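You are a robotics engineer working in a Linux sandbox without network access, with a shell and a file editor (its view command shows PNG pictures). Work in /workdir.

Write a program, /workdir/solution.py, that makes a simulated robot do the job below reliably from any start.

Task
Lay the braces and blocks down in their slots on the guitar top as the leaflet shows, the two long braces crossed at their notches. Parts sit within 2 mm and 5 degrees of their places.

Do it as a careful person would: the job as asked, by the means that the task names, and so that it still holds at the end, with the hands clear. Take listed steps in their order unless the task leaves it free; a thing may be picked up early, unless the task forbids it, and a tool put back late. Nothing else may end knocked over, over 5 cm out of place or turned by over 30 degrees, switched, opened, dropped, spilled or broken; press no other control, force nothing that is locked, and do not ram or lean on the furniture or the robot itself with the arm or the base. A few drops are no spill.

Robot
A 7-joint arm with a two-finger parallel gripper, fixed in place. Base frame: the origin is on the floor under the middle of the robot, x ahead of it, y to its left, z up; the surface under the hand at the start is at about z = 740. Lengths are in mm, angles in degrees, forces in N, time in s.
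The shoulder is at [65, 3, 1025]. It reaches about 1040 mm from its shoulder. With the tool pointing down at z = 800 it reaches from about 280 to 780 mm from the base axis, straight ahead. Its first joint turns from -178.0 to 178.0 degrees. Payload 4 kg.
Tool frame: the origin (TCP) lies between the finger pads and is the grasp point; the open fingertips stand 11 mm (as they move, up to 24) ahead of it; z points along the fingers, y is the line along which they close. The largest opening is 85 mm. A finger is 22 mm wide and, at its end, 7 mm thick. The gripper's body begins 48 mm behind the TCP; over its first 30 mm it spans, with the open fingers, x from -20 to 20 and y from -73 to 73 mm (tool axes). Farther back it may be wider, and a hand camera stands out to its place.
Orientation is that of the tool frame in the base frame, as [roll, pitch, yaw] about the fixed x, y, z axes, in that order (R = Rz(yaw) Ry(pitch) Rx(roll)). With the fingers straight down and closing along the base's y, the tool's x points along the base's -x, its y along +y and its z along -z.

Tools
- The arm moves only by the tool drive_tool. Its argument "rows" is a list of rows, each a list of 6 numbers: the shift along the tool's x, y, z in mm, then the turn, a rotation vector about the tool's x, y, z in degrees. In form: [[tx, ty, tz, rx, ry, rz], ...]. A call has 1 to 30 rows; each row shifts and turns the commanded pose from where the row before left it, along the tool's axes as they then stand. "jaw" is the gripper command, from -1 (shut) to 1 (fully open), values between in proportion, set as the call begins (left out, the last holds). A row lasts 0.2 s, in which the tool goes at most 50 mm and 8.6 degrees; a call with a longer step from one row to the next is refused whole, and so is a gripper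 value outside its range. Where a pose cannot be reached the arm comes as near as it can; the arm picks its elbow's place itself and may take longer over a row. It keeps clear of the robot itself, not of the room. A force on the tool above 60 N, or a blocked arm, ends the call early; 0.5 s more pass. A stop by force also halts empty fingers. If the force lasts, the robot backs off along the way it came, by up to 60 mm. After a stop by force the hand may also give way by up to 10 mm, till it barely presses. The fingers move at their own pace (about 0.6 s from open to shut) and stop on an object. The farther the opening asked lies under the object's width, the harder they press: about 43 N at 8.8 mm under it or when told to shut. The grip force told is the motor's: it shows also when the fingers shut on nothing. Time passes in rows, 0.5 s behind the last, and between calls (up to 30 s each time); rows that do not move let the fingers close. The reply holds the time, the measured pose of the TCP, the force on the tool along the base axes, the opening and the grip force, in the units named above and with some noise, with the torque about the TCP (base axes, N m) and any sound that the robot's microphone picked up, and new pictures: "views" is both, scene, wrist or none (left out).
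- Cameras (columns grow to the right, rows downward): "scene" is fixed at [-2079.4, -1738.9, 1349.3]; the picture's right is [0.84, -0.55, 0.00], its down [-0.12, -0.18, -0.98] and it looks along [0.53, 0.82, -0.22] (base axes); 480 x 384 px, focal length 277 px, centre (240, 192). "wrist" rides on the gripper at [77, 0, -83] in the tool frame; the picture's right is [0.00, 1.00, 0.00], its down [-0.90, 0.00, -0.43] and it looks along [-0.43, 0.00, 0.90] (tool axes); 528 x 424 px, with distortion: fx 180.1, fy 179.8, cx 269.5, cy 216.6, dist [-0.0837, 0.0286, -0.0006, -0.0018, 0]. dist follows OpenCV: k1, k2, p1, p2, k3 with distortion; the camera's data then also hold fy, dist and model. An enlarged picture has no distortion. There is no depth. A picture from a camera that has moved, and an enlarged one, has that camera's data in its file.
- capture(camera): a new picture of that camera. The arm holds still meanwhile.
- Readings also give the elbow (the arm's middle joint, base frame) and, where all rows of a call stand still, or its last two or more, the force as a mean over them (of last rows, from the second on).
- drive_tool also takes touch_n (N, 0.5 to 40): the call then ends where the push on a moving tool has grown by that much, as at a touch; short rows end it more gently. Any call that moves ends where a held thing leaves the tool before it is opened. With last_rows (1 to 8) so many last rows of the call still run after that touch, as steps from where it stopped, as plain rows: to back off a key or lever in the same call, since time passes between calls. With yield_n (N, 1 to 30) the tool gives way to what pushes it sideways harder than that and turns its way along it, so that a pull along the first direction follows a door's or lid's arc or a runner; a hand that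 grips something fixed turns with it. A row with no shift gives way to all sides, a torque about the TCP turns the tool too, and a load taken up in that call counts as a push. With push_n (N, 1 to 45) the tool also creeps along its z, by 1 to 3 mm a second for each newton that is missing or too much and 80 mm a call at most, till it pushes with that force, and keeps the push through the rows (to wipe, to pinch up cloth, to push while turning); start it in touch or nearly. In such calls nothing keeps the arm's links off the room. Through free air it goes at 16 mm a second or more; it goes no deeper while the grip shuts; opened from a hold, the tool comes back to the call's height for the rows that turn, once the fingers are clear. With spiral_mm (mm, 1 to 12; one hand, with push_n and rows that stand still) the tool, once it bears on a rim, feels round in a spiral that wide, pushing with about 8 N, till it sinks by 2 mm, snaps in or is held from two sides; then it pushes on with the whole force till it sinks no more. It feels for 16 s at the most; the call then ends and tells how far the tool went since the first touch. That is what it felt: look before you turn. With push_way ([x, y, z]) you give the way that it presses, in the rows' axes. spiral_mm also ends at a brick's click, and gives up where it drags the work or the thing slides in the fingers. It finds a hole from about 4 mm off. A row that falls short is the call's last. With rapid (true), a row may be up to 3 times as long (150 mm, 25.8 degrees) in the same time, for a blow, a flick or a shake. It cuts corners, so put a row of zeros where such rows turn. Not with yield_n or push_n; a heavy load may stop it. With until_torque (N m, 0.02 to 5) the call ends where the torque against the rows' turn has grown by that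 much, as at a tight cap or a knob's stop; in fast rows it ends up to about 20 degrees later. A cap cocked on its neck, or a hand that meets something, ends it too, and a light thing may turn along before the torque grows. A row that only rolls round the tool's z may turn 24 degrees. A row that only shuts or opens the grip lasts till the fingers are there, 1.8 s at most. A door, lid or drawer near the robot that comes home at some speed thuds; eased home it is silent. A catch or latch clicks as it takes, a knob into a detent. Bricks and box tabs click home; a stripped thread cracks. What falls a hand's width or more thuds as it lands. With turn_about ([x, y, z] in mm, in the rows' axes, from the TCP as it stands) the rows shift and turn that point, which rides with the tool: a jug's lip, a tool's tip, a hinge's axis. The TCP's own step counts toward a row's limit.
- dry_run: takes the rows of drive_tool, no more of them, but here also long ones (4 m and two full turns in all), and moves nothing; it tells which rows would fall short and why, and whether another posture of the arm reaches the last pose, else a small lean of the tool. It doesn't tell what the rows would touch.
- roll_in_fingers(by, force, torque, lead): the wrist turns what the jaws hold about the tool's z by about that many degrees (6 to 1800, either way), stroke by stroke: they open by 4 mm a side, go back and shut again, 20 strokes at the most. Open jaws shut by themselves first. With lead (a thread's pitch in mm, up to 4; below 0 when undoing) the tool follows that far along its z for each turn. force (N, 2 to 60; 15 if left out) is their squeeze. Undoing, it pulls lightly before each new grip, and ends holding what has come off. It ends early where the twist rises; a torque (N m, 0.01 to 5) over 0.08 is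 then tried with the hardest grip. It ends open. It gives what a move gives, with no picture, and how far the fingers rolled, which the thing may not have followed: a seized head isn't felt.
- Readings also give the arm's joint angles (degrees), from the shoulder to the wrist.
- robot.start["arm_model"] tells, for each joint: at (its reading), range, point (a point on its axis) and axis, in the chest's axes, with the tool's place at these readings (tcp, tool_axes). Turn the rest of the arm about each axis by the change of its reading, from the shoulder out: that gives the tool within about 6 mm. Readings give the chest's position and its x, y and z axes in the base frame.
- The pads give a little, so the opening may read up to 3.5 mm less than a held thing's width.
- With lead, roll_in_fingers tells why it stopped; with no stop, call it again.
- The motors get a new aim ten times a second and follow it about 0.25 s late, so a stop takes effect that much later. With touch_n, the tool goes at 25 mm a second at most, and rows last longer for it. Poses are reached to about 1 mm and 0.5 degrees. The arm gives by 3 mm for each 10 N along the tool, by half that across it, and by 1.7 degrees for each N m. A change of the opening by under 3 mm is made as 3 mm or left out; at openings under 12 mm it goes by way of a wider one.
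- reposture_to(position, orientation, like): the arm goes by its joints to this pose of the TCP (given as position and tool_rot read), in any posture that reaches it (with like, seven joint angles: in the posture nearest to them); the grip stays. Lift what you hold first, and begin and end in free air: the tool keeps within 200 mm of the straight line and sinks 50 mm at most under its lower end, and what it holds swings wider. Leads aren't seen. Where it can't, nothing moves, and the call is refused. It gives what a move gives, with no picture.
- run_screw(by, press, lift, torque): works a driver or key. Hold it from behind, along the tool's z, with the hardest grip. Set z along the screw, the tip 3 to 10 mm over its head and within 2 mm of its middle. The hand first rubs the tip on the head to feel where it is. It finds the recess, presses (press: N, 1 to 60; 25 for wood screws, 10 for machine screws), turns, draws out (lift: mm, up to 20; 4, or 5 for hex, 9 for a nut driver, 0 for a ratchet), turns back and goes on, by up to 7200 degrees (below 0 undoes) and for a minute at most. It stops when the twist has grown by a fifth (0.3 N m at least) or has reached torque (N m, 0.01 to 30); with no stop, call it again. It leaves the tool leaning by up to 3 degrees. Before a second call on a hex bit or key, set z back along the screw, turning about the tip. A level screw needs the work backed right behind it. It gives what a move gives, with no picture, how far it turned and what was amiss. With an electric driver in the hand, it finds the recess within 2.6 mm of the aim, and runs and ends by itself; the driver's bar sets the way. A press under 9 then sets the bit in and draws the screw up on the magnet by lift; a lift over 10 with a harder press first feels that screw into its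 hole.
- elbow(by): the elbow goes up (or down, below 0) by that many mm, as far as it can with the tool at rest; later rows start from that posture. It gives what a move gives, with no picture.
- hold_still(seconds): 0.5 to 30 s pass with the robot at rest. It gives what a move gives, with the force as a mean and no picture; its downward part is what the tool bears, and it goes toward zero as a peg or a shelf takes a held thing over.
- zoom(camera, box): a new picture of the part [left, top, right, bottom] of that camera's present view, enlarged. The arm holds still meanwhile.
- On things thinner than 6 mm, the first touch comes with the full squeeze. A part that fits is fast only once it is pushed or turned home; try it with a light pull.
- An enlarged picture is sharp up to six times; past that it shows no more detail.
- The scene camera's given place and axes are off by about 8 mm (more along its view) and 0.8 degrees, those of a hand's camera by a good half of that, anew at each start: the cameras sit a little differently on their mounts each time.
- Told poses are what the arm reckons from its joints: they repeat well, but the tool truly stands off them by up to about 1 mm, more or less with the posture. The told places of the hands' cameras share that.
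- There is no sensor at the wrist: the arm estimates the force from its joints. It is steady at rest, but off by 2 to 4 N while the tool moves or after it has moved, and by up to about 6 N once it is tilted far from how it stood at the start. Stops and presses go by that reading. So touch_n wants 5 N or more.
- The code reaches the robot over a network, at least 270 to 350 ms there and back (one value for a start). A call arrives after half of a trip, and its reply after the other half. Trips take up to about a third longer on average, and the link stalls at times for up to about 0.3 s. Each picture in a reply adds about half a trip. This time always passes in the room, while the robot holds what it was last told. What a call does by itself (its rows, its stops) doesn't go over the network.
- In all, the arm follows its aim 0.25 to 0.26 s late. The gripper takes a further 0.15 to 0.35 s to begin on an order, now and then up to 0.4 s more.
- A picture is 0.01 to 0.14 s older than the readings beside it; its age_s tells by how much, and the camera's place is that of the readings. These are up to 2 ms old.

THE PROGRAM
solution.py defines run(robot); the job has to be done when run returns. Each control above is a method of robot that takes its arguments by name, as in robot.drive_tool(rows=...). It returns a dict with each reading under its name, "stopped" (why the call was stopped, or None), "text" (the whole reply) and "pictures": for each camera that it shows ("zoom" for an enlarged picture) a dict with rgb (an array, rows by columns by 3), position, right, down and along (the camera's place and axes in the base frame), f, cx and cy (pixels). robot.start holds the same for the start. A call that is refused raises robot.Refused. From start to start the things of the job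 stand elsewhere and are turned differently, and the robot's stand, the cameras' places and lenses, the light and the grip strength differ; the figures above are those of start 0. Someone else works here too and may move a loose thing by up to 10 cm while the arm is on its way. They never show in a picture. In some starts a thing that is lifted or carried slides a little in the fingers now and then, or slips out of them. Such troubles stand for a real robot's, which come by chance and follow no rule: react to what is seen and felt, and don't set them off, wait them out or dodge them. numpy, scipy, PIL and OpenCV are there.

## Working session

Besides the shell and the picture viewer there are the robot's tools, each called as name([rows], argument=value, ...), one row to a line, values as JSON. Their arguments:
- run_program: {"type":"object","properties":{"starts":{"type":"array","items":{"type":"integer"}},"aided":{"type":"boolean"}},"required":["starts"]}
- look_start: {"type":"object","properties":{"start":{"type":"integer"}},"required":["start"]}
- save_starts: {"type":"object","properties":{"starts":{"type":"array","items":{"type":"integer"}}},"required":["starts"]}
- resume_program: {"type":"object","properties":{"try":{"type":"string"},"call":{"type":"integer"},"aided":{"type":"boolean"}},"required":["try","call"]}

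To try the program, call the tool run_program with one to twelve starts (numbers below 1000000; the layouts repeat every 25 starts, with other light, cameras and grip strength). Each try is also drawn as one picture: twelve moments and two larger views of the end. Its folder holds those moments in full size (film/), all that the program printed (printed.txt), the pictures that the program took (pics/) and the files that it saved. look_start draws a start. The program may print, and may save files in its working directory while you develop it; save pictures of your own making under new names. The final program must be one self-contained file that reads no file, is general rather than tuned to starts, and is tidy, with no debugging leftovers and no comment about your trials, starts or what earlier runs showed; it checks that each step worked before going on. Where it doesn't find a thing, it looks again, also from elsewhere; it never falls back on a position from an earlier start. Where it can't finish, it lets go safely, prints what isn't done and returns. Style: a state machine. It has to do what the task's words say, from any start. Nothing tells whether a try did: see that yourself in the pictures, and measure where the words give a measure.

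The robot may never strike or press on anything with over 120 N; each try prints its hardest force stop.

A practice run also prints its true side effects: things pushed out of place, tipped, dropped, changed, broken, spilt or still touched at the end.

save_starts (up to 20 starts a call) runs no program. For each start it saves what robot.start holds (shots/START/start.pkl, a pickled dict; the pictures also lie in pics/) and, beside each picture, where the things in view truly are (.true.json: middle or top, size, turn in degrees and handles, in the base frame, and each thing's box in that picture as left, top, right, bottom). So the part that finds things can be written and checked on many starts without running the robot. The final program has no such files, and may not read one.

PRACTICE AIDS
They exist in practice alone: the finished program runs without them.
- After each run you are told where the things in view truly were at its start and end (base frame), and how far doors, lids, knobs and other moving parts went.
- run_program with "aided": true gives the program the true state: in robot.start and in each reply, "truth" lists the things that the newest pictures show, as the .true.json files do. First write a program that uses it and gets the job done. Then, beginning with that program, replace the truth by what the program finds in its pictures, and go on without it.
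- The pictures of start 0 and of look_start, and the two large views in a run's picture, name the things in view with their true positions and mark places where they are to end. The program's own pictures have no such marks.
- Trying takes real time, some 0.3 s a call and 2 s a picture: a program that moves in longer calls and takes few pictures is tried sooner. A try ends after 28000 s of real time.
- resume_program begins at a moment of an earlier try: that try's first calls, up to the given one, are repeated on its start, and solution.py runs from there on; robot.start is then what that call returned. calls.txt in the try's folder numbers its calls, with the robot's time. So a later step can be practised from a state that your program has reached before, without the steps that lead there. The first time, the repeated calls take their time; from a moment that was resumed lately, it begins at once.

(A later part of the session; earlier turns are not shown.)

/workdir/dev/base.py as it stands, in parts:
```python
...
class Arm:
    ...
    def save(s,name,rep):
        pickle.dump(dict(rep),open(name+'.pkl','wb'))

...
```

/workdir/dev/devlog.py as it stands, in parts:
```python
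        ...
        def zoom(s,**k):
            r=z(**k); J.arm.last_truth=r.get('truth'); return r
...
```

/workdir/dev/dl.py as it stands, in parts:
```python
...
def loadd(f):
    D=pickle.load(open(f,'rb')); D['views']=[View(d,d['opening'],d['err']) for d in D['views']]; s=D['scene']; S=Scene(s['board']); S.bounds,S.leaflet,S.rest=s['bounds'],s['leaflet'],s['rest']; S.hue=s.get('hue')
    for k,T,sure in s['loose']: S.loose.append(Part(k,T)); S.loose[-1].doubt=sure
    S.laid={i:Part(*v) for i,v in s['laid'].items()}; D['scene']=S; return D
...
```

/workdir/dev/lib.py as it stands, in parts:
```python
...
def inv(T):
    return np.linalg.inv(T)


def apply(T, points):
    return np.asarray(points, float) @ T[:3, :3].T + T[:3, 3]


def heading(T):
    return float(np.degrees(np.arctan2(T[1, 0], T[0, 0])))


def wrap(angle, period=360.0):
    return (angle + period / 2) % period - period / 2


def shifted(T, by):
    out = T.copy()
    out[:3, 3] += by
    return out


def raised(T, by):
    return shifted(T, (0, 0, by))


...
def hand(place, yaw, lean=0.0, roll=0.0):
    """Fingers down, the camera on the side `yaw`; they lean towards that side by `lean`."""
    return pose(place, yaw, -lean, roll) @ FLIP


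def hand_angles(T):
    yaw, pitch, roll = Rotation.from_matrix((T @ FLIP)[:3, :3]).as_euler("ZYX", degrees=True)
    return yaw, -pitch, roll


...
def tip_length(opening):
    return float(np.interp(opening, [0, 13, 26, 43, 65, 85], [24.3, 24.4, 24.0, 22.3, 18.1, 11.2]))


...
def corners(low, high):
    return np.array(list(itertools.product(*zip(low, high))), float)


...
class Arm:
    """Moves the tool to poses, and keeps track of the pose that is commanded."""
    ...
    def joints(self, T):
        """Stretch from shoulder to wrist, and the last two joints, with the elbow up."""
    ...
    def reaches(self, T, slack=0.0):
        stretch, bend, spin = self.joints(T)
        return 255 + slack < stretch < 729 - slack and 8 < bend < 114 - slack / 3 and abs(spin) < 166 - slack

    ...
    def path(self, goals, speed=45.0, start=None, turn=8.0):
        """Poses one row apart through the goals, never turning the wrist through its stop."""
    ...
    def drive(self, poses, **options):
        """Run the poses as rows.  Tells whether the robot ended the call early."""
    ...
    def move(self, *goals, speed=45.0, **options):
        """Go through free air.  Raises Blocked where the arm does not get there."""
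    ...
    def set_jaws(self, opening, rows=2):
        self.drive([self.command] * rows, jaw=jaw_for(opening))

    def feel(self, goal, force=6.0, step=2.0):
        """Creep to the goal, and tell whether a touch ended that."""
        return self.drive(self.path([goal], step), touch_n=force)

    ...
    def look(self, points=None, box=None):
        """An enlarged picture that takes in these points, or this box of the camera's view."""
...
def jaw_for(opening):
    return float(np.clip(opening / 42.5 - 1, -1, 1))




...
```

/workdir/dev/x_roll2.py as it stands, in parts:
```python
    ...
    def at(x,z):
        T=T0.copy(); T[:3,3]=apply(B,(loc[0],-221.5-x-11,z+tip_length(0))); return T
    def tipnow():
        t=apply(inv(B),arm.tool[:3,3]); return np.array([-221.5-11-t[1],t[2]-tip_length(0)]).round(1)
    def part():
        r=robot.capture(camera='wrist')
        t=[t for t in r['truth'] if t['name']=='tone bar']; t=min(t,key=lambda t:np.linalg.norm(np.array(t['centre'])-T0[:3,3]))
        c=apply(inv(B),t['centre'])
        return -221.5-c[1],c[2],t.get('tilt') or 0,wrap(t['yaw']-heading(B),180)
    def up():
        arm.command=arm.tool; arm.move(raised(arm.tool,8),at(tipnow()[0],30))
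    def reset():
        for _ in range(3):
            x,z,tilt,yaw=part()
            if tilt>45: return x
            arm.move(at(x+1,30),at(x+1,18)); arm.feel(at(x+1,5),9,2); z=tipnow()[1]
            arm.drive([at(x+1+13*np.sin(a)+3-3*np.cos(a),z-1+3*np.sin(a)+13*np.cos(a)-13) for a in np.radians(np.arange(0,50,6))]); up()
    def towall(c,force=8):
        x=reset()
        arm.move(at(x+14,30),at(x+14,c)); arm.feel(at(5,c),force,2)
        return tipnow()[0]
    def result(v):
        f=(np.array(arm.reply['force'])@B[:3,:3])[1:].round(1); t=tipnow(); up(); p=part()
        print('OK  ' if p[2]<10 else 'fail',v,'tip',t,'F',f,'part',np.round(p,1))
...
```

resume_program(try="032_start5", call=83, aided=true)

```text
start 5: the program ran to its end; ended at 328 s after 92 calls; force stops 0; side effects: none; picture: runs/036_start5/film.png
truly, at the start (base frame, mm): long lower brace middle [295.0, 556.0, 748.0], turned -144.0 degrees; long upper brace middle [615.0, 86.0, 748.0], turned 39.0 degrees; thick brace middle [231.0, 563.0, 749.0], turned 47.0 degrees; tone bar middle [681.0, -71.0, 747.0], turned 155.0 degrees; tone bar middle [857.0, 253.0, 747.0], turned 92.0 degrees; short brace middle [476.0, 23.0, 745.0], turned 60.0 degrees; short brace middle [671.0, 219.0, 745.0], turned 35.0 degrees; neck block middle [856.0, 27.0, 760.0], turned -19.0 degrees; tail block middle [781.0, 17.0, 760.0], turned 133.0 degrees; square cleat middle [682.0, 17.0, 743.0], turned 27.0 degrees; bracing leaflet middle [637.0, 501.0, 873.0], turned -41.0 degrees
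truly, at the end (base frame, mm): long lower brace middle [295.0, 556.0, 748.0], turned -144.0 degrees; long upper brace middle [615.0, 86.0, 748.0], turned 39.0 degrees; thick brace middle [231.0, 563.0, 749.0], turned 47.0 degrees; tone bar middle [702.0, 198.0, 744.0], turned -136.0 degrees; tone bar middle [857.0, 253.0, 747.0], turned 92.0 degrees; short brace middle [667.0, 59.0, 745.0], turned 15.0 degrees; short brace middle [725.0, 110.0, 745.0], turned 28.0 degrees; neck block middle [856.0, 27.0, 760.0], turned -19.0 degrees; tail block middle [781.0, 17.0, 760.0], turned 133.0 degrees; square cleat middle [682.0, 17.0, 743.0], turned 27.0 degrees; bracing leaflet middle [637.0, 501.0, 873.0], turned -41.0 degrees
dragged 43.192680882838715
fail ((2.5, 1.5, 12), np.float64(40.0), array([2.3, 8.9])) tip [9.3 1.5] F [-0.6  1. ] part [50.3  4.4 90.  -1. ]
fail ((3.5, 1.5, 12), np.float64(47.5), array([3.2, 9.1])) tip [19.5  7.9] F [-4.3  6.3] part [45.3  4.4 90.  -1. ]
fail ((2.5, 0.8, 6), np.float64(42.2), array([2.9, 8.9])) tip [12.   2.5] F [-1.2  1.8] part [48.8  4.4 90.  -1. ]
fail ((3.5, 2.5, 12), np.float64(45.6), array([3.6, 8.9])) tip [13.9  7.2] F [1.6 8.7] part [46.7  4.4 90.   0. ]
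fail ((1.8, 1.2, 12), np.float64(43.9), array([1.4, 8.9])) tip [14.   1.1] F [-0.9  1.4] part [53.8  4.4 90.  -1. ]
OK   ((2.5, 1.5, 12), np.float64(49.9), array([2.7, 8.2])) tip [19.7  1.4] F [-0.1  1.1] part [49.6  7.4  0.  -1. ]
fail ((3.5, 1.5, 12), np.float64(51.9), array([3.6, 9. ])) tip [22.2  3.1] F [-1.8  0.3] part [62.3  4.4 90.  -1. ]
fail ((2.5, 0.8, 6), np.float64(59.4), array([2.9, 9.6])) tip [29.9  2.8] F [-0.7  1. ] part [67.9  4.4 90.  -1. ]
fail ((3.5, 2.5, 12), np.float64(64.8), array([4.1, 9.2])) tip [38.5  7.8] F [-3.9  8.3] part [60.2  4.4 90.  -1. ]
fail ((1.8, 1.2, 12), np.float64(57.3), array([2.5, 8.9])) tip [27.5  1.4] F [-1.8  1.2] part [66.5  4.4 90.  -1. ]
```

```bash
cd /workdir/dev; cat > b3.txt <<'EOF'
    print(loc.round(), arm.joints(T0))
    def G(x,z,turn=90,o=13):
        T=hand(apply(B,(loc[0],-221.5-x,z+tip_length(o))),hand_angles(T0)[0]+turn); return T
    turns=[t for t in (90,-90) if arm.reaches(G(0,10,t))]; print(turns)
    foot=-1
    for v in [(3,5,3.5),(3,15,3.5),(-2,0,3.5),(-4,0,3.5),(3,40,3.5)]*3:
        x,z,tilt,yaw=part()
        if z>12: print('on board'); break
        if x<24:
            e=max(x-11,2.5); arm.move(at(e,40),jaw=-1); arm.set_jaws(0,3)
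            arm.move(at(e,19)); arm.feel(at(e,2),9,2); z=tipnow()[1]
            arm.drive(arm.path([at(e+45-x,z-2)],8)); up(); x,z,tilt,yaw=part()
        if tilt<45:
            if z<7: print('upside?')
            arm.move(at(x-1-22,30),at(x-1-22,18)); arm.feel(at(x-1-22,5),9,2); z=tipnow()[1]
            arm.drive([at(x-1-22-(13*np.sin(a)+3-3*np.cos(a)),z-1+3*np.sin(a)+13*np.cos(a)-13) for a in np.radians(np.arange(0,50,6))]); up()
            x,z,tilt,yaw=part(); foot=1
            if tilt<45: print('no topple'); continue
        t=turns[0]
        arm.move(G(x,40,t),jaw=jaw_for(26)); arm.move(G(x,v[2],t)); arm.set_jaws(0,3); o=arm.opening
        arm.move(G(x,40,t))
        if foot<0: t=turns[1]; foot=1
        arm.move(G(-v[0],40,t),G(-v[0],20,t)); arm.move(G(-v[0],12+v[2]+.7,t)); arm.set_jaws(37,3)
        if v[1]: arm.drive(arm.path([G(12+2.5,12+v[2]+.7,t)],v[1]/5))
        arm.move(raised(arm.tool,30)); p=part(); print('OK  ' if p[2]<10 else 'fail',v,o,np.round(p,1))
        arm.move(at(20,45))
EOF
python3 x_roll2.py < b3.txt
```

```text
(no output)
```

resume_program(try="032_start5", call=83, aided=true)

```text
start 5: the program crashed; ended at 304 s after 66 calls; force stops 0; side effects: none; picture: runs/037_start5/film.png
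truly, at the start (base frame, mm): long lower brace middle [295.0, 556.0, 748.0], turned -144.0 degrees; long upper brace middle [615.0, 86.0, 748.0], turned 39.0 degrees; thick brace middle [231.0, 563.0, 749.0], turned 47.0 degrees; tone bar middle [681.0, -71.0, 747.0], turned 155.0 degrees; tone bar middle [857.0, 253.0, 747.0], turned 92.0 degrees; short brace middle [476.0, 23.0, 745.0], turned 60.0 degrees; short brace middle [671.0, 219.0, 745.0], turned 35.0 degrees; neck block middle [856.0, 27.0, 760.0], turned -19.0 degrees; tail block middle [781.0, 17.0, 760.0], turned 133.0 degrees; square cleat middle [682.0, 17.0, 743.0], turned 27.0 degrees; bracing leaflet middle [637.0, 501.0, 873.0], turned -41.0 degrees
truly, at the end (base frame, mm): long lower brace middle [295.0, 556.0, 748.0], turned -144.0 degrees; long upper brace middle [615.0, 86.0, 748.0], turned 39.0 degrees; thick brace middle [231.0, 563.0, 749.0], turned 47.0 degrees; tone bar middle [667.0, 226.0, 744.0], turned 44.0 degrees; tone bar middle [857.0, 253.0, 747.0], turned 92.0 degrees; short brace middle [667.0, 59.0, 745.0], turned 15.0 degrees; short brace middle [725.0, 110.0, 745.0], turned 28.0 degrees; neck block middle [856.0, 27.0, 760.0], turned -19.0 degrees; tail block middle [781.0, 17.0, 760.0], turned 133.0 degrees; square cleat middle [682.0, 17.0, 743.0], turned 27.0 degrees; bracing leaflet middle [637.0, 501.0, 873.0], turned -41.0 degrees
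[ 135. -245.   30.] (np.float64(655.2322989362239), np.float64(62.73590754185871), np.float64(-66.51401428349206))
[90, -90]
fail (3, 5, 3.5) 13.2 [23.4  4.4 90.   3. ]
fail (3, 15, 3.5) 13.2 [ 25.5   4.4  90.  -13. ]
fail (-2, 0, 3.5) 12.8 [24.1  4.4 90.   1. ]
fail (-4, 0, 3.5) 13.2 [24.1  4.4 90.  -3. ]
Traceback (most recent call last):
  File "solution.py", line 2112, in run
    arm.move(G(x,40,t))
    ~~~~~~~~^^^^^^^^^^^
  File "solution.py", line 616, in move
    raise Blocked(self.reply["stopped"] or "the arm fell short of a pose")
<run_path>.Blocked: stopped in row 1: the held thing left the tool; the commanded pose is now the measured one
```

```bash
cd /workdir/dev; cat > b4.txt <<'EOF'
    def stick(c,pre,a):
        a=np.radians(a); r=np.array([w*np.cos(a)+(h-c)*np.sin(a), w*np.sin(a)-(h-c)*np.cos(a)])
        return r*(1-pre/np.linalg.norm(r))+(0,h)
    for v in [(3,2),(5,2),(3,3),(1.5,2)]:
        x0=towall(v[0]); print(v,x0)
        for a in range(0,91,10):
            p=stick(*v,a); arm.drive([at(*p)]); q=part()
            print('  ',a,'cmd',p.round(1),'tip',tipnow(),'F',(np.array(arm.reply['force'])@B[:3,:3])[1:].round(),'phi',90-q[2],np.round(q[:2],1))
            if a>20 and q[2]>88: break
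        result(v)
EOF
python3 x_roll2.py < b4.txt
```

```text
(no output)
```

resume_program(try="032_start5", call=83, aided=true)

```text
start 5: the program ran to its end; ended at 242 s after 55 calls; force stops 0; side effects: none; picture: runs/038_start5/film.png
truly, at the start (base frame, mm): long lower brace middle [295.0, 556.0, 748.0], turned -144.0 degrees; long upper brace middle [615.0, 86.0, 748.0], turned 39.0 degrees; thick brace middle [231.0, 563.0, 749.0], turned 47.0 degrees; tone bar middle [681.0, -71.0, 747.0], turned 155.0 degrees; tone bar middle [857.0, 253.0, 747.0], turned 92.0 degrees; short brace middle [476.0, 23.0, 745.0], turned 60.0 degrees; short brace middle [671.0, 219.0, 745.0], turned 35.0 degrees; neck block middle [856.0, 27.0, 760.0], turned -19.0 degrees; tail block middle [781.0, 17.0, 760.0], turned 133.0 degrees; square cleat middle [682.0, 17.0, 743.0], turned 27.0 degrees; bracing leaflet middle [637.0, 501.0, 873.0], turned -41.0 degrees
truly, at the end (base frame, mm): long lower brace middle [295.0, 556.0, 748.0], turned -144.0 degrees; long upper brace middle [615.0, 86.0, 748.0], turned 39.0 degrees; thick brace middle [231.0, 563.0, 749.0], turned 47.0 degrees; tone bar middle [666.0, 247.0, 744.0], turned -135.0 degrees; tone bar middle [857.0, 253.0, 747.0], turned 92.0 degrees; short brace middle [667.0, 59.0, 745.0], turned 15.0 degrees; short brace middle [725.0, 110.0, 745.0], turned 28.0 degrees; neck block middle [856.0, 27.0, 760.0], turned -19.0 degrees; tail block middle [781.0, 17.0, 760.0], turned 133.0 degrees; bracing leaflet middle [637.0, 501.0, 873.0], turned -41.0 degrees
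(3, 2) 12.5
   0 cmd [11.1  3.7] tip [12.5  3.7] F [-3.  1.] phi 0 [6.4 4.4]
   10 cmd [11.7  5.7] tip [12.7  5.2] F [-2. -0.] phi 6 [7.1 5.4]
   20 cmd [11.9  7.8] tip [13.2  7.6] F [-2. -0.] phi 16 [7.1 6.4]
   30 cmd [11.8  9.9] tip [10.1 10.2] F [0. 0.] phi 0 [7.8 4.4]
fail (3, 2) tip [10.1 10.2] F [0.1 0.4] part [ 7.8  4.4 90.   0. ]
(5, 2) 12.4
   0 cmd [11.1  5.4] tip [12.5  5.3] F [-6.  0.] phi 0 [6.4 4.4]
   10 cmd [11.3  7.4] tip [12.6  7. ] F [-4. -1.] phi 8 [7.1 5.4]
   20 cmd [11.3  9.4] tip [12.3  9.6] F [-5. -0.] phi 19 [7.1 6.4]
   30 cmd [10.8 11.3] tip [ 9.6 10.9] F [-0. -1.] phi 0 [10.   4.4]
fail (5, 2) tip [ 9.6 10.9] F [-0.4 -0.6] part [10.   4.4 90.  -1. ]
(3, 3) 12.5
   0 cmd [10.2  4.1] tip [12.3  4.3] F [-5.  0.] phi 0 [6.4 4.4]
   10 cmd [10.7  5.9] tip [12.5  4.5] F [-4.  0.] phi 3 [6.4 5.4]
   20 cmd [10.9  7.8] tip [12.6  6.6] F [-4.  0.] phi 10 [6.4 6.4]
   30 cmd [10.8  9.7] tip [12.8  8.8] F [-4.  0.] phi 20 [7.1 7.4]
   40 cmd [10.3 11.6] tip [10.2 11. ] F [-1.  0.] phi 0 [10.   4.4]
fail (3, 3) tip [10.2 11. ] F [-0.9  0.3] part [10.   4.4 90.  -1. ]
(1.5, 2) 12.3
   0 cmd [11.2  2.4] tip [12.7  2. ] F [-4.  3.] phi 0 [6.4 4.4]
   10 cmd [12.   4.4] tip [12.7  2.2] F [-4.  1.] phi 0 [6.4 4.4]
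   20 cmd [12.5  6.6] tip [12.4  4.9] F [-2.  2.] phi 0 [6.4 4.4]
   30 cmd [12.5  8.8] tip [12.8  6.6] F [-1.  2.] phi 0 [6.4 4.4]
fail (1.5, 2) tip [12.8  6.6] F [-1.3  1.9] part [ 6.4  4.4 90.   0. ]
```

```bash
cd /workdir/dev; cat > b5.txt <<'EOF'
    print('cam side',T0[:3,0]@way)
    def stick(c,pre,a):
        a=np.radians(a); r=np.array([w*np.cos(a)+(h-c)*np.sin(a), w*np.sin(a)-(h-c)*np.cos(a)])
        return r*(1-pre/np.linalg.norm(r))+(0,h)
    ims=[]
    for v in [(4,4),(5,6)]:
        x0=towall(v[0]); print(v,x0)
        for a in [0,10,20,25,30,34,38,42,46,50,55,60,70,80,90]:
            p=stick(v[0],v[1],a); arm.drive([at(*p)]); q=part()
            ims.append(arm.look(corners((-15,-25,15),(15,25,30))@arm.tool[:3,:3].T+arm.tool[:3,3]).rgb.astype(np.uint8))
            print('  ',a,'cmd',p.round(1),'tip',tipnow(),'F',(np.array(arm.reply['force'])@B[:3,:3])[1:].round(),'phi',90-q[2],np.round(q[:2],1))
            if a>25 and q[2]>88: break
        result(v)
    np.save('ims.npy',np.array(ims))
EOF
python3 x_roll2.py < b5.txt
```

```text
(no output)
```

resume_program(try="032_start5", call=83, aided=true)

```text
start 5: the program crashed; ended at 192 s after 6 calls; force stops 0; side effects: br tone1 is still touched; picture: runs/039_start5/film.png
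truly, at the start (base frame, mm): long lower brace middle [295.0, 556.0, 748.0], turned -144.0 degrees; long upper brace middle [615.0, 86.0, 748.0], turned 39.0 degrees; thick brace middle [231.0, 563.0, 749.0], turned 47.0 degrees; tone bar middle [681.0, -71.0, 747.0], turned 155.0 degrees; tone bar middle [857.0, 253.0, 747.0], turned 92.0 degrees; short brace middle [476.0, 23.0, 745.0], turned 60.0 degrees; short brace middle [671.0, 219.0, 745.0], turned 35.0 degrees; neck block middle [856.0, 27.0, 760.0], turned -19.0 degrees; tail block middle [781.0, 17.0, 760.0], turned 133.0 degrees; square cleat middle [682.0, 17.0, 743.0], turned 27.0 degrees; bracing leaflet middle [637.0, 501.0, 873.0], turned -41.0 degrees
truly, at the end (base frame, mm): long lower brace middle [295.0, 556.0, 748.0], turned -144.0 degrees; long upper brace middle [615.0, 86.0, 748.0], turned 39.0 degrees; thick brace middle [231.0, 563.0, 749.0], turned 47.0 degrees; tone bar middle [661.0, 242.0, 744.0], turned -135.0 degrees; short brace middle [667.0, 59.0, 745.0], turned 15.0 degrees; short brace middle [725.0, 110.0, 745.0], turned 28.0 degrees; neck block middle [856.0, 27.0, 760.0], turned -19.0 degrees; tail block middle [781.0, 17.0, 760.0], turned 133.0 degrees; bracing leaflet middle [637.0, 501.0, 873.0], turned -41.0 degrees
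cam side -0.9998976857085171
(4, 4) 12.5
Traceback (most recent call last):
  File "solution.py", line 2101, in run
    ims.append(arm.look(corners((-15,-25,15),(15,25,30))@arm.tool[:3,:3].T+arm.tool[:3,3]).rgb.astype(np.uint8))
               ~~~~~~~~^^^^^^^^^^^^^^^^^^^^^^^^^^^^^^^^^^^^^^^^^^^^^^^^^^^^^^^^^^^^^^^^^^^
  File "solution.py", line 648, in look
    pixels = View(dict(self.robot.start["pictures"]["wrist"], rgb=np.zeros((2, 2, 3))), 0, np.zeros(6)
                       ~~~~~~~~~~~~~~~~~~~~~~~~~~~~^^^^^^^^^
KeyError: 'wrist'
```

```bash
cd /workdir/dev; cat > b5.txt <<'EOF'
    def stick(c,pre,a):
        a=np.radians(a); r=np.array([w*np.cos(a)+(h-c)*np.sin(a), w*np.sin(a)-(h-c)*np.cos(a)])
        return r*(1-pre/np.linalg.norm(r))+(0,h)
    at0=at
    def at90(x,z): return hand(apply(B,(loc[0],-221.5-x-7.5,z+tip_length(0))),hand_angles(T0)[0]+90)
    for v in [(4,4,0),(4,6,0),(4,3,90)]:
        x=reset(); at=at90 if v[2] else at0
        arm.move(at(x+14,30),at(x+14,v[0])); arm.feel(at(5,v[0]),8,2); print(v,tipnow())
        for a in [0,10,20,25,30,34,38,42,46,50,55,60,70,80,90]:
            p=stick(v[0],v[1],a); arm.drive([at(*p)]); q=part()
            if v[2]: robot.zoom(camera='wrist',box=[225,205,313,276])
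            print('  ',a,'cmd',p.round(1),'tip',tipnow()+(3.5*(v[2]>0),0),'F',(np.array(arm.reply['force'])@B[:3,:3])[1:].round(),'phi',90-q[2],np.round(q[:2],1))
            if a>25 and q[2]>88: break
        arm.command=arm.tool; arm.move(raised(arm.tool,25)); print(np.round(part(),1))
EOF
python3 x_roll2.py < b5.txt
```

```text
(no output)
```

resume_program(try="032_start5", call=83, aided=true)

```text
start 5: the program ran to its end; ended at 239 s after 55 calls; force stops 0; side effects: none; picture: runs/040_start5/film.png
truly, at the start (base frame, mm): long lower brace middle [295.0, 556.0, 748.0], turned -144.0 degrees; long upper brace middle [615.0, 86.0, 748.0], turned 39.0 degrees; thick brace middle [231.0, 563.0, 749.0], turned 47.0 degrees; tone bar middle [681.0, -71.0, 747.0], turned 155.0 degrees; tone bar middle [857.0, 253.0, 747.0], turned 92.0 degrees; short brace middle [476.0, 23.0, 745.0], turned 60.0 degrees; short brace middle [671.0, 219.0, 745.0], turned 35.0 degrees; neck block middle [856.0, 27.0, 760.0], turned -19.0 degrees; tail block middle [781.0, 17.0, 760.0], turned 133.0 degrees; square cleat middle [682.0, 17.0, 743.0], turned 27.0 degrees; bracing leaflet middle [637.0, 501.0, 873.0], turned -41.0 degrees
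truly, at the end (base frame, mm): long lower brace middle [295.0, 556.0, 748.0], turned -144.0 degrees; long upper brace middle [615.0, 86.0, 748.0], turned 39.0 degrees; thick brace middle [231.0, 563.0, 749.0], turned 47.0 degrees; tone bar middle [664.0, 240.0, 744.0], turned -136.0 degrees; tone bar middle [857.0, 253.0, 747.0], turned 92.0 degrees; short brace middle [667.0, 59.0, 745.0], turned 15.0 degrees; short brace middle [725.0, 110.0, 745.0], turned 28.0 degrees; neck block middle [856.0, 27.0, 760.0], turned -19.0 degrees; tail block middle [781.0, 17.0, 760.0], turned 133.0 degrees; square cleat middle [682.0, 17.0, 743.0], turned 27.0 degrees; bracing leaflet middle [637.0, 501.0, 873.0], turned -41.0 degrees
(4, 4, 0) [12.6  5.2]
   0 cmd [9.2 5.2] tip [12.3  4.4] F [-5.  0.] phi 1 [6.4 4.4]
   10 cmd [9.5 6.8] tip [12.5  5.7] F [-4. -0.] phi 6 [6.4 5.4]
   20 cmd [9.6 8.5] tip [12.7  8.2] F [-5. -0.] phi 17 [7.1 6.4]
   25 cmd [9.5 9.3] tip [12.5  9.1] F [-5.  0.] phi 20 [7.1 7.4]
   30 cmd [ 9.4 10.1] tip [12.3  9.7] F [-5.  1.] phi 24 [7.1 7.4]
   34 cmd [ 9.2 10.8] tip [ 6.7 10.1] F [-1. -0.] phi 0 [22.7  4.4]
[22.7  4.4 90.   0. ]
(4, 6, 0) [12.5  4.6]
   0 cmd [7.3 5.8] tip [12.   5.3] F [-8. -1.] phi 3 [6.4 4.4]
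   10 cmd [7.5 7.1] tip [12.3  6.6] F [-7. -1.] phi 9 [6.4 5.4]
   20 cmd [7.6 8.4] tip [12.3  8.6] F [-6. -0.] phi 17 [6.4 6.4]
   25 cmd [7.5 9. ] tip [12. 10.] F [-6.  0.] phi 23 [7.1 7.4]
   30 cmd [7.4 9.7] tip [11.9 10.5] F [-6.  1.] phi 26 [7.1 7.4]
   34 cmd [ 7.3 10.2] tip [6.9 9.1] F [-2.  1.] phi 0 [10.   4.4]
[10.   4.4 90.   0. ]
(4, 3, 90) [7.4 4.3]
   0 cmd [10.1  4.9] tip [10.9  4.4] F [-4.  1.] phi 2 [6.4 4.4]
   10 cmd [10.5  6.7] tip [10.9  7.1] F [-3.  1.] phi 13 [7.1 6.4]
   20 cmd [10.6  8.5] tip [10.7  8.7] F [-3.  1.] phi 0 [7.8 4.4]
   25 cmd [10.5  9.5] tip [10.6  9.6] F [-0.  0.] phi 0 [10.   4.4]
   30 cmd [10.3 10.4] tip [ 9.5 10.6] F [-0. -0.] phi 0 [10.   4.4]
[10.   4.4 90.  -1. ]
```

```bash
cd /workdir/dev; cat > b6.txt <<'EOF'
    loc[0]-=85
    arm.move(at(10,30))
    for z in (2,6,8,9,10,10.6,11.2,11.8,12.4):
        arm.move(at(6,z)); t=arm.feel(at(-9,z),8,2); a=tipnow()
        arm.drive([at(-6,z)]*2); print(z,t,a,tipnow(),(np.array(arm.reply['force'])@B[:3,:3])[1:].round(1)); arm.move(at(6,z))
    arm.move(at(6,20),at(-16,20)); arm.feel(at(-16,2),9,2); arm.feel(at(-16,2),9,2); print('top',tipnow())
    arm.move(at(-16,20),at(10,20)); arm.feel(at(10,-9),9,2); arm.feel(at(10,-9),9,2); print('floor',tipnow())
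    arm.move(at(10,30))
EOF
python3 x_roll2.py < b6.txt
```

```text
(no output)
```

resume_program(try="032_start5", call=83, aided=true)

```text
start 5: the program ran to its end; ended at 257 s after 45 calls; force stops 0; side effects: none; picture: runs/041_start5/film.png
truly, at the start (base frame, mm): long lower brace middle [295.0, 556.0, 748.0], turned -144.0 degrees; long upper brace middle [615.0, 86.0, 748.0], turned 39.0 degrees; thick brace middle [231.0, 563.0, 749.0], turned 47.0 degrees; tone bar middle [681.0, -71.0, 747.0], turned 155.0 degrees; tone bar middle [857.0, 253.0, 747.0], turned 92.0 degrees; short brace middle [476.0, 23.0, 745.0], turned 60.0 degrees; short brace middle [671.0, 219.0, 745.0], turned 35.0 degrees; neck block middle [856.0, 27.0, 760.0], turned -19.0 degrees; tail block middle [781.0, 17.0, 760.0], turned 133.0 degrees; square cleat middle [682.0, 17.0, 743.0], turned 27.0 degrees; bracing leaflet middle [637.0, 501.0, 873.0], turned -41.0 degrees
truly, at the end (base frame, mm): long lower brace middle [295.0, 556.0, 748.0], turned -144.0 degrees; long upper brace middle [615.0, 86.0, 748.0], turned 39.0 degrees; thick brace middle [231.0, 563.0, 749.0], turned 47.0 degrees; tone bar middle [661.0, 242.0, 744.0], turned -135.0 degrees; short brace middle [476.0, 23.0, 745.0], turned 60.0 degrees; short brace middle [667.0, 59.0, 745.0], turned 15.0 degrees; short brace middle [725.0, 110.0, 745.0], turned 28.0 degrees; neck block middle [856.0, 27.0, 760.0], turned -19.0 degrees; tail block middle [781.0, 17.0, 760.0], turned 133.0 degrees; bracing leaflet middle [637.0, 501.0, 873.0], turned -41.0 degrees
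2 True [-0.4  2.5] [-0.4  2.8] [-9.   0.2]
6 True [-0.6  6.1] [-0.6  6.3] [-8.7 -1.1]
8 True [-0.5  7.4] [-0.5  7.5] [-8.6 -1.7]
9 True [-0.4  8.6] [-0.5  9.1] [-8.5 -3. ]
10 True [-0.6 10.1] [-0.6 10.1] [-8.4  0.7]
10.6 True [-0.4 11.3] [-0.5 11.4] [-8.6  0.4]
11.2 True [-0.4 11.4] [-0.4 11.2] [-8.6 -0.5]
11.8 True [-0.4 11.8] [-0.5 11.9] [-7.8 -1.6]
12.4 False [-9.8 12.6] [-6.4 12.2] [-0.6 -0.2]
top [-15.8  12.1]
floor [10.5  0.1]
```

```bash
cd /workdir/dev; cat > b7.txt <<'EOF'
    def lean(c,pre,a):
        r=np.radians(a); x,z=(w-pre)*np.cos(r)+(h-c)*np.sin(r),(w-pre)*np.sin(r)+c*np.cos(r)
        edge=apply(B,(loc[0],-221.5-x,z))
        T=hand((0,0,0),hand_angles(T0)[0],a)
        return shifted(T,edge-apply(T,(-11,0,tip_length(0))))
    print([arm.reaches(lean(3,4,a)) for a in range(0,91,10)])
    for v,step in [((3,4),1),((3,4),0),((2,4),0),((3,6),0),((3,3),0)]:
        x0=towall(v[0]); print(v,x0)
        A=[0,5,10,15,20,25,30,35,40,45,50,55,60,65]
        if step:
          for a in A:
            arm.drive([lean(*v,a)]); q=part()
            e=apply(inv(B)@arm.tool,(-11,0,tip_length(0)))
            print('  ',a,'tip',np.round([-221.5-e[1],e[2]],1),'F',(np.array(arm.reply['force'])@B[:3,:3])[1:].round(),'phi',90-q[2],np.round(q[:2],1),arm.reply['stopped'])
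            if a>25 and q[2]>88: break
        else: arm.drive([lean(*v,a) for a in A]); print(arm.reply['stopped'],np.round(part(),1))
        arm.command=arm.tool; arm.move(raised(arm.tool,25),at(15,45)); print(np.round(part(),1))
EOF
python3 x_roll2.py < b7.txt
```

```text
(no output)
```

resume_program(try="032_start5", call=83, aided=true)

```text
start 5: the program ran to its end; ended at 267 s after 55 calls; force stops 0; side effects: none; picture: runs/042_start5/film.png
truly, at the start (base frame, mm): long lower brace middle [295.0, 556.0, 748.0], turned -144.0 degrees; long upper brace middle [615.0, 86.0, 748.0], turned 39.0 degrees; thick brace middle [231.0, 563.0, 749.0], turned 47.0 degrees; tone bar middle [681.0, -71.0, 747.0], turned 155.0 degrees; tone bar middle [857.0, 253.0, 747.0], turned 92.0 degrees; short brace middle [476.0, 23.0, 745.0], turned 60.0 degrees; short brace middle [671.0, 219.0, 745.0], turned 35.0 degrees; neck block middle [856.0, 27.0, 760.0], turned -19.0 degrees; tail block middle [781.0, 17.0, 760.0], turned 133.0 degrees; square cleat middle [682.0, 17.0, 743.0], turned 27.0 degrees; bracing leaflet middle [637.0, 501.0, 873.0], turned -41.0 degrees
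truly, at the end (base frame, mm): long lower brace middle [295.0, 556.0, 748.0], turned -144.0 degrees; long upper brace middle [615.0, 86.0, 748.0], turned 39.0 degrees; thick brace middle [231.0, 563.0, 749.0], turned 47.0 degrees; tone bar middle [660.0, 241.0, 744.0], turned -135.0 degrees; tone bar middle [857.0, 253.0, 747.0], turned 92.0 degrees; short brace middle [667.0, 59.0, 745.0], turned 15.0 degrees; short brace middle [725.0, 110.0, 745.0], turned 28.0 degrees; neck block middle [856.0, 27.0, 760.0], turned -19.0 degrees; tail block middle [781.0, 17.0, 760.0], turned 133.0 degrees; square cleat middle [682.0, 17.0, 743.0], turned 27.0 degrees; bracing leaflet middle [637.0, 501.0, 873.0], turned -41.0 degrees
[np.True_, np.True_, np.True_, np.True_, np.True_, np.True_, np.True_, np.True_, np.True_, np.True_]
(3, 4) 12.5
   0 tip [12.5  3.5] F [-7.  3.] phi 0 [6.4 4.4] None
   5 tip [13.   3.8] F [-6.  1.] phi 3 [6.4 4.4] None
   10 tip [13.2  3.8] F [-6.  1.] phi 6 [6.4 5.4] None
   15 tip [13.4  4.9] F [-7.  2.] phi 6 [6.4 5.4] None
   20 tip [13.5  5.5] F [-6.  1.] phi 5 [6.4 5.4] None
   25 tip [14.1  5.8] F [-5.  2.] phi 5 [6.4 5.4] None
   30 tip [14.4  6.9] F [-5.  2.] phi 10 [6.4 5.4] None
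   35 tip [13.   7.3] F [-5.  1.] phi 0 [6.4 4.4] None
[ 6.4  4.4 90.   0. ]
(3, 4) 12.5
None [ 6.4  4.4 90.   0. ]
[ 6.4  4.4 90.   0. ]
(2, 4) 12.6
None [ 5.7  7.4 23.   0. ]
[4.3 7.4 0.  0. ]
(3, 6) 12.3
None [ 8.5  4.4 90.   0. ]
[ 8.5  4.4 90.   0. ]
(3, 3) 12.4
None [ 6.4  4.4 90.   0. ]
[ 6.4  4.4 90.   0. ]
```

```bash
cd /workdir/dev; cat > b8.txt <<'EOF'
    def arc(c,pre,lift,n,to=80):
        out=[]
        for a in np.radians(np.linspace(0,to,n+1)):
            extra=lift*np.interp(np.degrees(a),[0,20,45,90],[0,.5,1,1])
            out.append((max(w*np.cos(a)+(h-c)*np.sin(a)-pre,3), w*np.sin(a)+c*np.cos(a)+extra))
        return out
    V=[(2,5,0,8),(2,8,0,8),(2,5,-2,8),(2,5,0,3),(3,5,-2,3),(1.2,5,-1,6),(2,8,-2,3),(2,3,-2,5)]
    for v in V*4:
        x0=towall(v[0]); A=arc(*v)
        arm.drive([at(*A[0])]+[at(*p) for p in A]); s=arm.reply['stopped']; result((v,s and s[:30]))
EOF
python3 x_roll2.py < b8.txt
```

```text
(no output)
```

resume_program(try="032_start5", call=83, aided=true)

```text
start 5: the program ran to its end; ended at 526 s after 213 calls; force stops 1, the hardest at 60 N; side effects: none; picture: runs/043_start5/film.png
truly, at the start (base frame, mm): long lower brace middle [295.0, 556.0, 748.0], turned -144.0 degrees; long upper brace middle [615.0, 86.0, 748.0], turned 39.0 degrees; thick brace middle [231.0, 563.0, 749.0], turned 47.0 degrees; tone bar middle [681.0, -71.0, 747.0], turned 155.0 degrees; tone bar middle [857.0, 253.0, 747.0], turned 92.0 degrees; short brace middle [476.0, 23.0, 745.0], turned 60.0 degrees; short brace middle [671.0, 219.0, 745.0], turned 35.0 degrees; neck block middle [856.0, 27.0, 760.0], turned -19.0 degrees; tail block middle [781.0, 17.0, 760.0], turned 133.0 degrees; square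 cleat middle [682.0, 17.0, 743.0], turned 27.0 degrees; bracing leaflet middle [637.0, 501.0, 873.0], turned -41.0 degrees
truly, at the end (base frame, mm): long lower brace middle [295.0, 556.0, 748.0], turned -144.0 degrees; long upper brace middle [615.0, 86.0, 748.0], turned 39.0 degrees; thick brace middle [231.0, 563.0, 749.0], turned 47.0 degrees; tone bar middle [664.0, 226.0, 744.0], turned -135.0 degrees; tone bar middle [857.0, 253.0, 747.0], turned 92.0 degrees; short brace middle [667.0, 59.0, 745.0], turned 15.0 degrees; short brace middle [725.0, 110.0, 745.0], turned 28.0 degrees; neck block middle [856.0, 27.0, 760.0], turned -19.0 degrees; tail block middle [781.0, 17.0, 760.0], turned 133.0 degrees; bracing leaflet middle [637.0, 501.0, 873.0], turned -41.0 degrees
t [ 8.5  4.4 90.   3. ]
fail ((2, 5, 0, 3), None) tip [12.1 13.2] F [-10.8  -0.4] part [ 7.8  4.4 90.   1. ]
OK   ((3, 5, -2, 3), None) tip [ 1.6 13. ] F [-0.3  5.2] part [4.3 7.4 0.  0. ]
fail ((1.2, 5, -1, 6), None) tip [12.3 11.7] F [-9.9 -0.9] part [ 8.5  4.4 90.   2. ]
fail ((2, 8, -2, 3), None) tip [12.3 11.1] F [-11.5  -1.4] part [ 7.8  4.4 90.   2. ]
fail ((2, 3, -2, 5), None) tip [12.4 10.8] F [-9.6 -1.2] part [10.   4.4 90.  -2. ]
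fail ((2, 5, 0, 8), None) tip [11.8 16.4] F [-9.8  2.8] part [ 8.5  4.4 90.  -2. ]
fail ((2, 8, 0, 8), None) tip [11.9 14.6] F [-12.1   1.5] part [19.2  4.4 90.  -5. ]
fail ((2, 5, -2, 8), None) tip [12.6 13. ] F [-12.1  -0.1] part [ 8.5  4.4 90.   3. ]
fail ((2, 5, 0, 3), None) tip [11.5 16.3] F [-11.2   1.7] part [10.   4.4 90.   0. ]
fail ((3, 5, -2, 3), None) tip [12.3 11.6] F [-11.2  -0.3] part [12.1  4.4 90.  -1. ]
fail ((1.2, 5, -1, 6), None) tip [12.4 12.9] F [-10.9   0.2] part [10.7  4.4 90.   0. ]
fail ((2, 8, -2, 3), None) tip [12.4 12.9] F [-10.3   0.1] part [10.   4.4 90.   3. ]
fail ((2, 3, -2, 5), 'stopped in row 7: the force on') tip [ 7.4 14.1] F [-0.5  2.1] part [18.4  4.4 90.  -5. ]
fail ((2, 5, 0, 8), None) tip [11.8 16.5] F [-10.   3.] part [12.1  4.4 90.  -1. ]
fail ((2, 8, 0, 8), None) tip [11.6 16.6] F [-10.3   3.8] part [ 7.8  4.4 90.  -1. ]
fail ((2, 5, -2, 8), None) tip [12.  13.6] F [-11.    0.2] part [13.5  4.4 90.   1. ]
OK   ((2, 5, 0, 3), None) tip [ 3.8 13.7] F [-0.3  0.9] part [4.3 7.4 0.  0. ]
OK   ((3, 5, -2, 3), None) tip [11.9 13.8] F [-11.   2.] part [5.7 7.4 0.  0. ]
fail ((1.2, 5, -1, 6), None) tip [12.  14.1] F [-10.    0.5] part [12.8  4.4 90.  -3. ]
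fail ((2, 8, -2, 3), None) tip [12.3 11.9] F [-12.   -0.1] part [ 8.5  4.4 90.   0. ]
fail ((2, 3, -2, 5), None) tip [12.3 11. ] F [-9.7 -1. ] part [13.5  4.4 90.  -2. ]
fail ((2, 5, 0, 8), None) tip [11.7 15.5] F [-12.    1.7] part [10.   4.4 90.  -1. ]
fail ((2, 8, 0, 8), None) tip [11.3 16.7] F [-9.2  3.7] part [12.1  4.4 90.  -3. ]
fail ((2, 5, -2, 8), None) tip [12.2 12.2] F [-9.6 -0.7] part [12.1  4.4 90.  -2. ]
fail ((2, 5, 0, 3), None) tip [11.7 15.9] F [-10.8   2.1] part [10.   4.4 90.  -1. ]
OK   ((3, 5, -2, 3), None) tip [ 2.2 13. ] F [-1.6  3.5] part [4.3 7.4 0.  0. ]
fail ((1.2, 5, -1, 6), None) tip [12.2 12.7] F [-9.5 -0.3] part [10.7  4.4 90.  -2. ]
fail ((2, 8, -2, 3), None) tip [12.3 11.8] F [-10.5  -1.8] part [ 7.8  4.4 90.   0. ]
fail ((2, 3, -2, 5), None) tip [12.5 10.7] F [-9.6 -0.4] part [19.9  4.4 90.   0. ]
```

```bash
cd /workdir/dev; cat > b9.txt <<'EOF'
    def arc(c,pre,pre2,top,n):
        out=[]
        for a in np.radians(np.linspace(0,90,n+1)):
            p=np.interp(np.degrees(a),[0,45,75],[pre,pre,pre2])
            out.append((w*np.cos(a)+(h-c)*np.sin(a)-p, min(top,h+w*np.sin(a)-(h-c)*np.cos(a))))
        return out
    V=[(2,5,5,21,12),(2,5,2,21,12),(2,5,5,18,12),(2,7,7,19,8),(2,4,4,17,20)]
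    for v in V*4:
        x0=towall(v[0]); A=arc(*v)
        arm.drive([at(*A[0])]+[at(*p) for p in A]); s=arm.reply['stopped']; print(np.round(part(),1),end=' '); result((v,s and s[:30]))
EOF
python3 x_roll2.py < b9.txt
```

```text
(no output)
```

resume_program(try="032_start5", call=83, aided=true)

```text
start 5: the program ran to its end; ended at 524 s after 206 calls; force stops 0; side effects: none; picture: runs/044_start5/film.png
truly, at the start (base frame, mm): long lower brace middle [295.0, 556.0, 748.0], turned -144.0 degrees; long upper brace middle [615.0, 86.0, 748.0], turned 39.0 degrees; thick brace middle [231.0, 563.0, 749.0], turned 47.0 degrees; tone bar middle [681.0, -71.0, 747.0], turned 155.0 degrees; tone bar middle [857.0, 253.0, 747.0], turned 92.0 degrees; short brace middle [476.0, 23.0, 745.0], turned 60.0 degrees; short brace middle [671.0, 219.0, 745.0], turned 35.0 degrees; neck block middle [856.0, 27.0, 760.0], turned -19.0 degrees; tail block middle [781.0, 17.0, 760.0], turned 133.0 degrees; square cleat middle [682.0, 17.0, 743.0], turned 27.0 degrees; bracing leaflet middle [637.0, 501.0, 873.0], turned -41.0 degrees
truly, at the end (base frame, mm): long lower brace middle [295.0, 556.0, 748.0], turned -144.0 degrees; long upper brace middle [615.0, 86.0, 748.0], turned 39.0 degrees; thick brace middle [231.0, 563.0, 749.0], turned 47.0 degrees; tone bar middle [648.0, 259.0, 756.0], turned -141.0 degrees; tone bar middle [857.0, 253.0, 747.0], turned 92.0 degrees; short brace middle [667.0, 59.0, 745.0], turned 15.0 degrees; short brace middle [725.0, 110.0, 745.0], turned 28.0 degrees; neck block middle [856.0, 27.0, 760.0], turned -19.0 degrees; tail block middle [781.0, 17.0, 760.0], turned 133.0 degrees; bracing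 leaflet middle [637.0, 501.0, 873.0], turned -41.0 degrees
[ 0.1 18.4  2.   0. ] OK   ((2, 5, 5, 21, 12), None) tip [ 0.7 24.9] F [-3.   5.5] part [-1.4 19.4  0.   0. ]
[ 2.9 18.4 13.   0. ] fail ((2, 5, 2, 21, 12), None) tip [ 5.5 23.4] F [-4.2  4.6] part [10.   4.4 90.   6. ]
[ 2.9 18.4 19.   0. ] fail ((2, 5, 5, 18, 12), None) tip [ 5.9 23.3] F [-5.3  5.7] part [10.   4.4 90.  -3. ]
[-0.6 18.4  0.   0. ] OK   ((2, 7, 7, 19, 8), None) tip [ 0.8 24.9] F [-3.6  8.3] part [-2.8 19.4  5.   0. ]
[ 4.3 17.4 26.   0. ] fail ((2, 4, 4, 17, 20), None) tip [ 7.4 22.2] F [-6.2  6.6] part [13.5  4.4 90.   6. ]
[ 1.5 18.4  3.   0. ] OK   ((2, 5, 5, 21, 12), None) tip [ 3.5 24.4] F [-3.6  6.8] part [ 0.1 19.4  0.   0. ]
[ 3.6 18.4 20.   0. ] fail ((2, 5, 2, 21, 12), None) tip [ 6.4 23.3] F [-2.5  5.2] part [13.5  4.4 90.  10. ]
[ 2.2 18.4 10.   0. ] OK   ((2, 5, 5, 18, 12), None) tip [ 4.6 24.1] F [-6.7  8.1] part [-1.4 18.4  2.   0. ]
[-1.4 18.4  0.   0. ] OK   ((2, 7, 7, 19, 8), None) tip [ 0. 25.] F [-3.7  6.8] part [-2.1 19.4  4.   0. ]
[ 3.6 17.4 25.   0. ] OK   ((2, 4, 4, 17, 20), None) tip [ 8.  22.1] F [-7.6  6.4] part [ 1.5 18.4  7.   0. ]
[ 0.8 18.4  2.   0. ] fail ((2, 5, 5, 21, 12), None) tip [ 2.5 25. ] F [-2.3  4.8] part [ 8.5  4.4 90.  -1. ]
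[ 2.9 18.4 15.   0. ] fail ((2, 5, 2, 21, 12), None) tip [ 5.7 23.8] F [-4.   2.8] part [ 7.8  4.4 90.   2. ]
[ 2.9 18.4 18.   0. ] OK   ((2, 5, 5, 18, 12), None) tip [ 6.  23.4] F [-6.7  7.7] part [-1.4 18.4  2.   0. ]
[-0.7 18.4  1.   0. ] OK   ((2, 7, 7, 19, 8), None) tip [ 1.4 24.9] F [-2.4  8.3] part [-2.8 19.4  6.   0. ]
[ 3.6 17.4 23.   0. ] OK   ((2, 4, 4, 17, 20), None) tip [ 6.6 22.7] F [-5.7  7.5] part [ 1.5 18.4  6.   0. ]
[ 0.1 18.4  2.   0. ] OK   ((2, 5, 5, 21, 12), None) tip [ 1.6 24.9] F [-3.5  6.9] part [-1.4 19.4  0.   0. ]
[ 2.2 18.4 14.   0. ] fail ((2, 5, 2, 21, 12), None) tip [ 5.5 23.9] F [-4.7  3. ] part [ 8.5  4.4 90.   1. ]
[ 2.9 18.4 16.   0. ] OK   ((2, 5, 5, 18, 12), None) tip [ 6.  23.4] F [-7.1  7.9] part [-0.6 19.4  7.   0. ]
[-0.7 18.4  1.   0. ] OK   ((2, 7, 7, 19, 8), None) tip [ 1.5 24.8] F [-2.1  7.6] part [-2.8 19.4  4.   0. ]
[-14.8  16.4  90.   -6. ] fail ((2, 4, 4, 17, 20), None) tip [ 2.1 17.5] F [-3.1  0.1] part [-14.8  16.4  90.   -6. ]
```

```bash
cd /workdir/dev; cat > x_roll3.py <<'EOF'
import sys
from dl import *
D=loadd('../runs/032_start5/d001.pkl'); S=D['scene']
open('../solution.py','w').write(open('lib.py').read()+f'''
log=lambda *a,**k:None
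def run(robot):
    arm=Arm(robot); B=np.array({S.board.tolist()}); way=B[:3,1]
    T0=arm.tool.copy(); Y=hand_angles(T0)[0]; X=[135.]; name=['tone bar']
    def at(x,z): return hand(apply(B,(X[0],-222-x-11,z+tip_length(0))),Y)
    def G(x,z,o=9): return hand(apply(B,(X[0],-222-x,z+tip_length(o))),Y+90)
    def tipnow():
        t=apply(inv(B),arm.tool[:3,3]); return np.array([-222-11-t[1],t[2]-tip_length(0)]).round(1)
    def part():
        r=robot.capture(camera='wrist')
        t=[t for t in r['truth'] if t['name']==name[0]]; t=min(t,key=lambda t:np.linalg.norm(np.array(t['centre'])-arm.tool[:3,3]))
        c=apply(inv(B),t['centre']); X[0]=c[0]
        return -222-c[1],c[2],t.get('tilt') or 0,wrap(t['yaw']-heading(B),180)
    def up():
        arm.command=arm.tool; arm.move(raised(arm.tool,8),raised(arm.tool,35))
    def fetch(c,yaw,z,to,newX):
        T=hand((*c,B[2,3]+z+tip_length(9)),heading(B)+wrap(yaw-heading(B),180))
        arm.move(raised(arm.tool,60),raised(T,100),raised(T,40),jaw=jaw_for(26)); arm.move(T); arm.set_jaws(0,3); X[0]=newX
        arm.move(raised(T,100),G(to,100),G(to,20)); arm.move(G(to,z+.5)); arm.set_jaws(22,3); up()
    def reset(h,w):
        for _ in range(3):
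            x,z,tilt,yaw=part()
            if z>12:
                zz=8 if tilt<45 else 4
                arm.move(G(x,45),jaw=jaw_for(26)); arm.move(G(x,12+zz)); arm.set_jaws(0,3); arm.move(G(x,35),G(18,35),G(18,15)); arm.move(G(18,zz+.5)); arm.set_jaws(22,3); up()
                x,z,tilt,yaw=part()
            arm.move(at(x+h/2-3,40),jaw=-1); arm.set_jaws(0,2)
            if tilt>45: return x
            x+=h/2-3
            arm.move(at(x,w+5)); arm.feel(at(x,w-8),9,2); z=tipnow()[1]
            arm.drive([at(x+w*np.sin(a)+3-3*np.cos(a),z-1+3*np.sin(a)+w*np.cos(a)-w) for a in np.radians(np.arange(0,50,6))]); up()
    def trial(h,w,c,px,pz,end,n):
        x=reset(h,w)+w/2+6
        arm.move(at(x,30),at(x,c)); arm.feel(at(w-px-2,c),8,2); x0=tipnow()
        A=[(w-px,z) for z in np.linspace(c,12,4)[:-1]]+[((w-px)*np.cos(a),12+(w-pz)*np.sin(a)) for a in np.radians(np.linspace(0,90,n+1))]
        A+=[(-end*t,12+w-pz) for t in (.5,1)]
        arm.drive([at(*p) for p in A]); s=arm.reply['stopped']
        f=(np.array(arm.reply['force'])@B[:3,:3])[1:].round(1); t=tipnow(); up(); p=part()
        print('OK  ' if p[2]<10 else 'fail',(c,px,pz,end,n),x0,'tip',t,'F',f,'part',np.round(p,1),s and s[:30])
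    up()
'''+sys.stdin.read())
EOF
cat > b10.txt <<'EOF'
    V=[(2,6,3,7,6),(1.5,5,3,7,4),(2.5,6,3,7,6),(2,8,4,7,6),(2,4,2,6,6)]
    for v in V*2: trial(8,13,*v)
    x,z,tilt,yaw=part(); fetch(apply(B,(X[0],-222-x,0))[:2],heading(B),(12 if z>12 else 0)+5,-100,190)
    name[0]='long upper brace'; fetch((615,86),39,6,18,0)
    for v in V: trial(9,16,*v)
EOF
python3 x_roll3.py < b10.txt; grep -n "def on_board" -A8 p4_scene.py
```

```text
127:    def on_board(self, points):
128-        return (np.abs(apply(inv(self.board), points)[..., :2] - (0, BOARD_SHIFT)) < np.array(BOARD_HALF) - 3).all(-1).any()
129-
130-    def pale(self, view):
131-        """The pixels that may look like light wood: the guitar top's, and the board's edge."""
132-        def flat(polygons, grow=0):
133-            return view.paint(faces=[apply(self.board, polygon) for polygon in polygons], grow=grow)
134-
135-        low = BOARD_TOP / MAT_TOP
```

```bash
cd /workdir/dev; sed -i 's/+5,-100,190)/+8,40,225)/' b10.txt; python3 x_roll3.py < b10.txt
```

```text
(no output)
```

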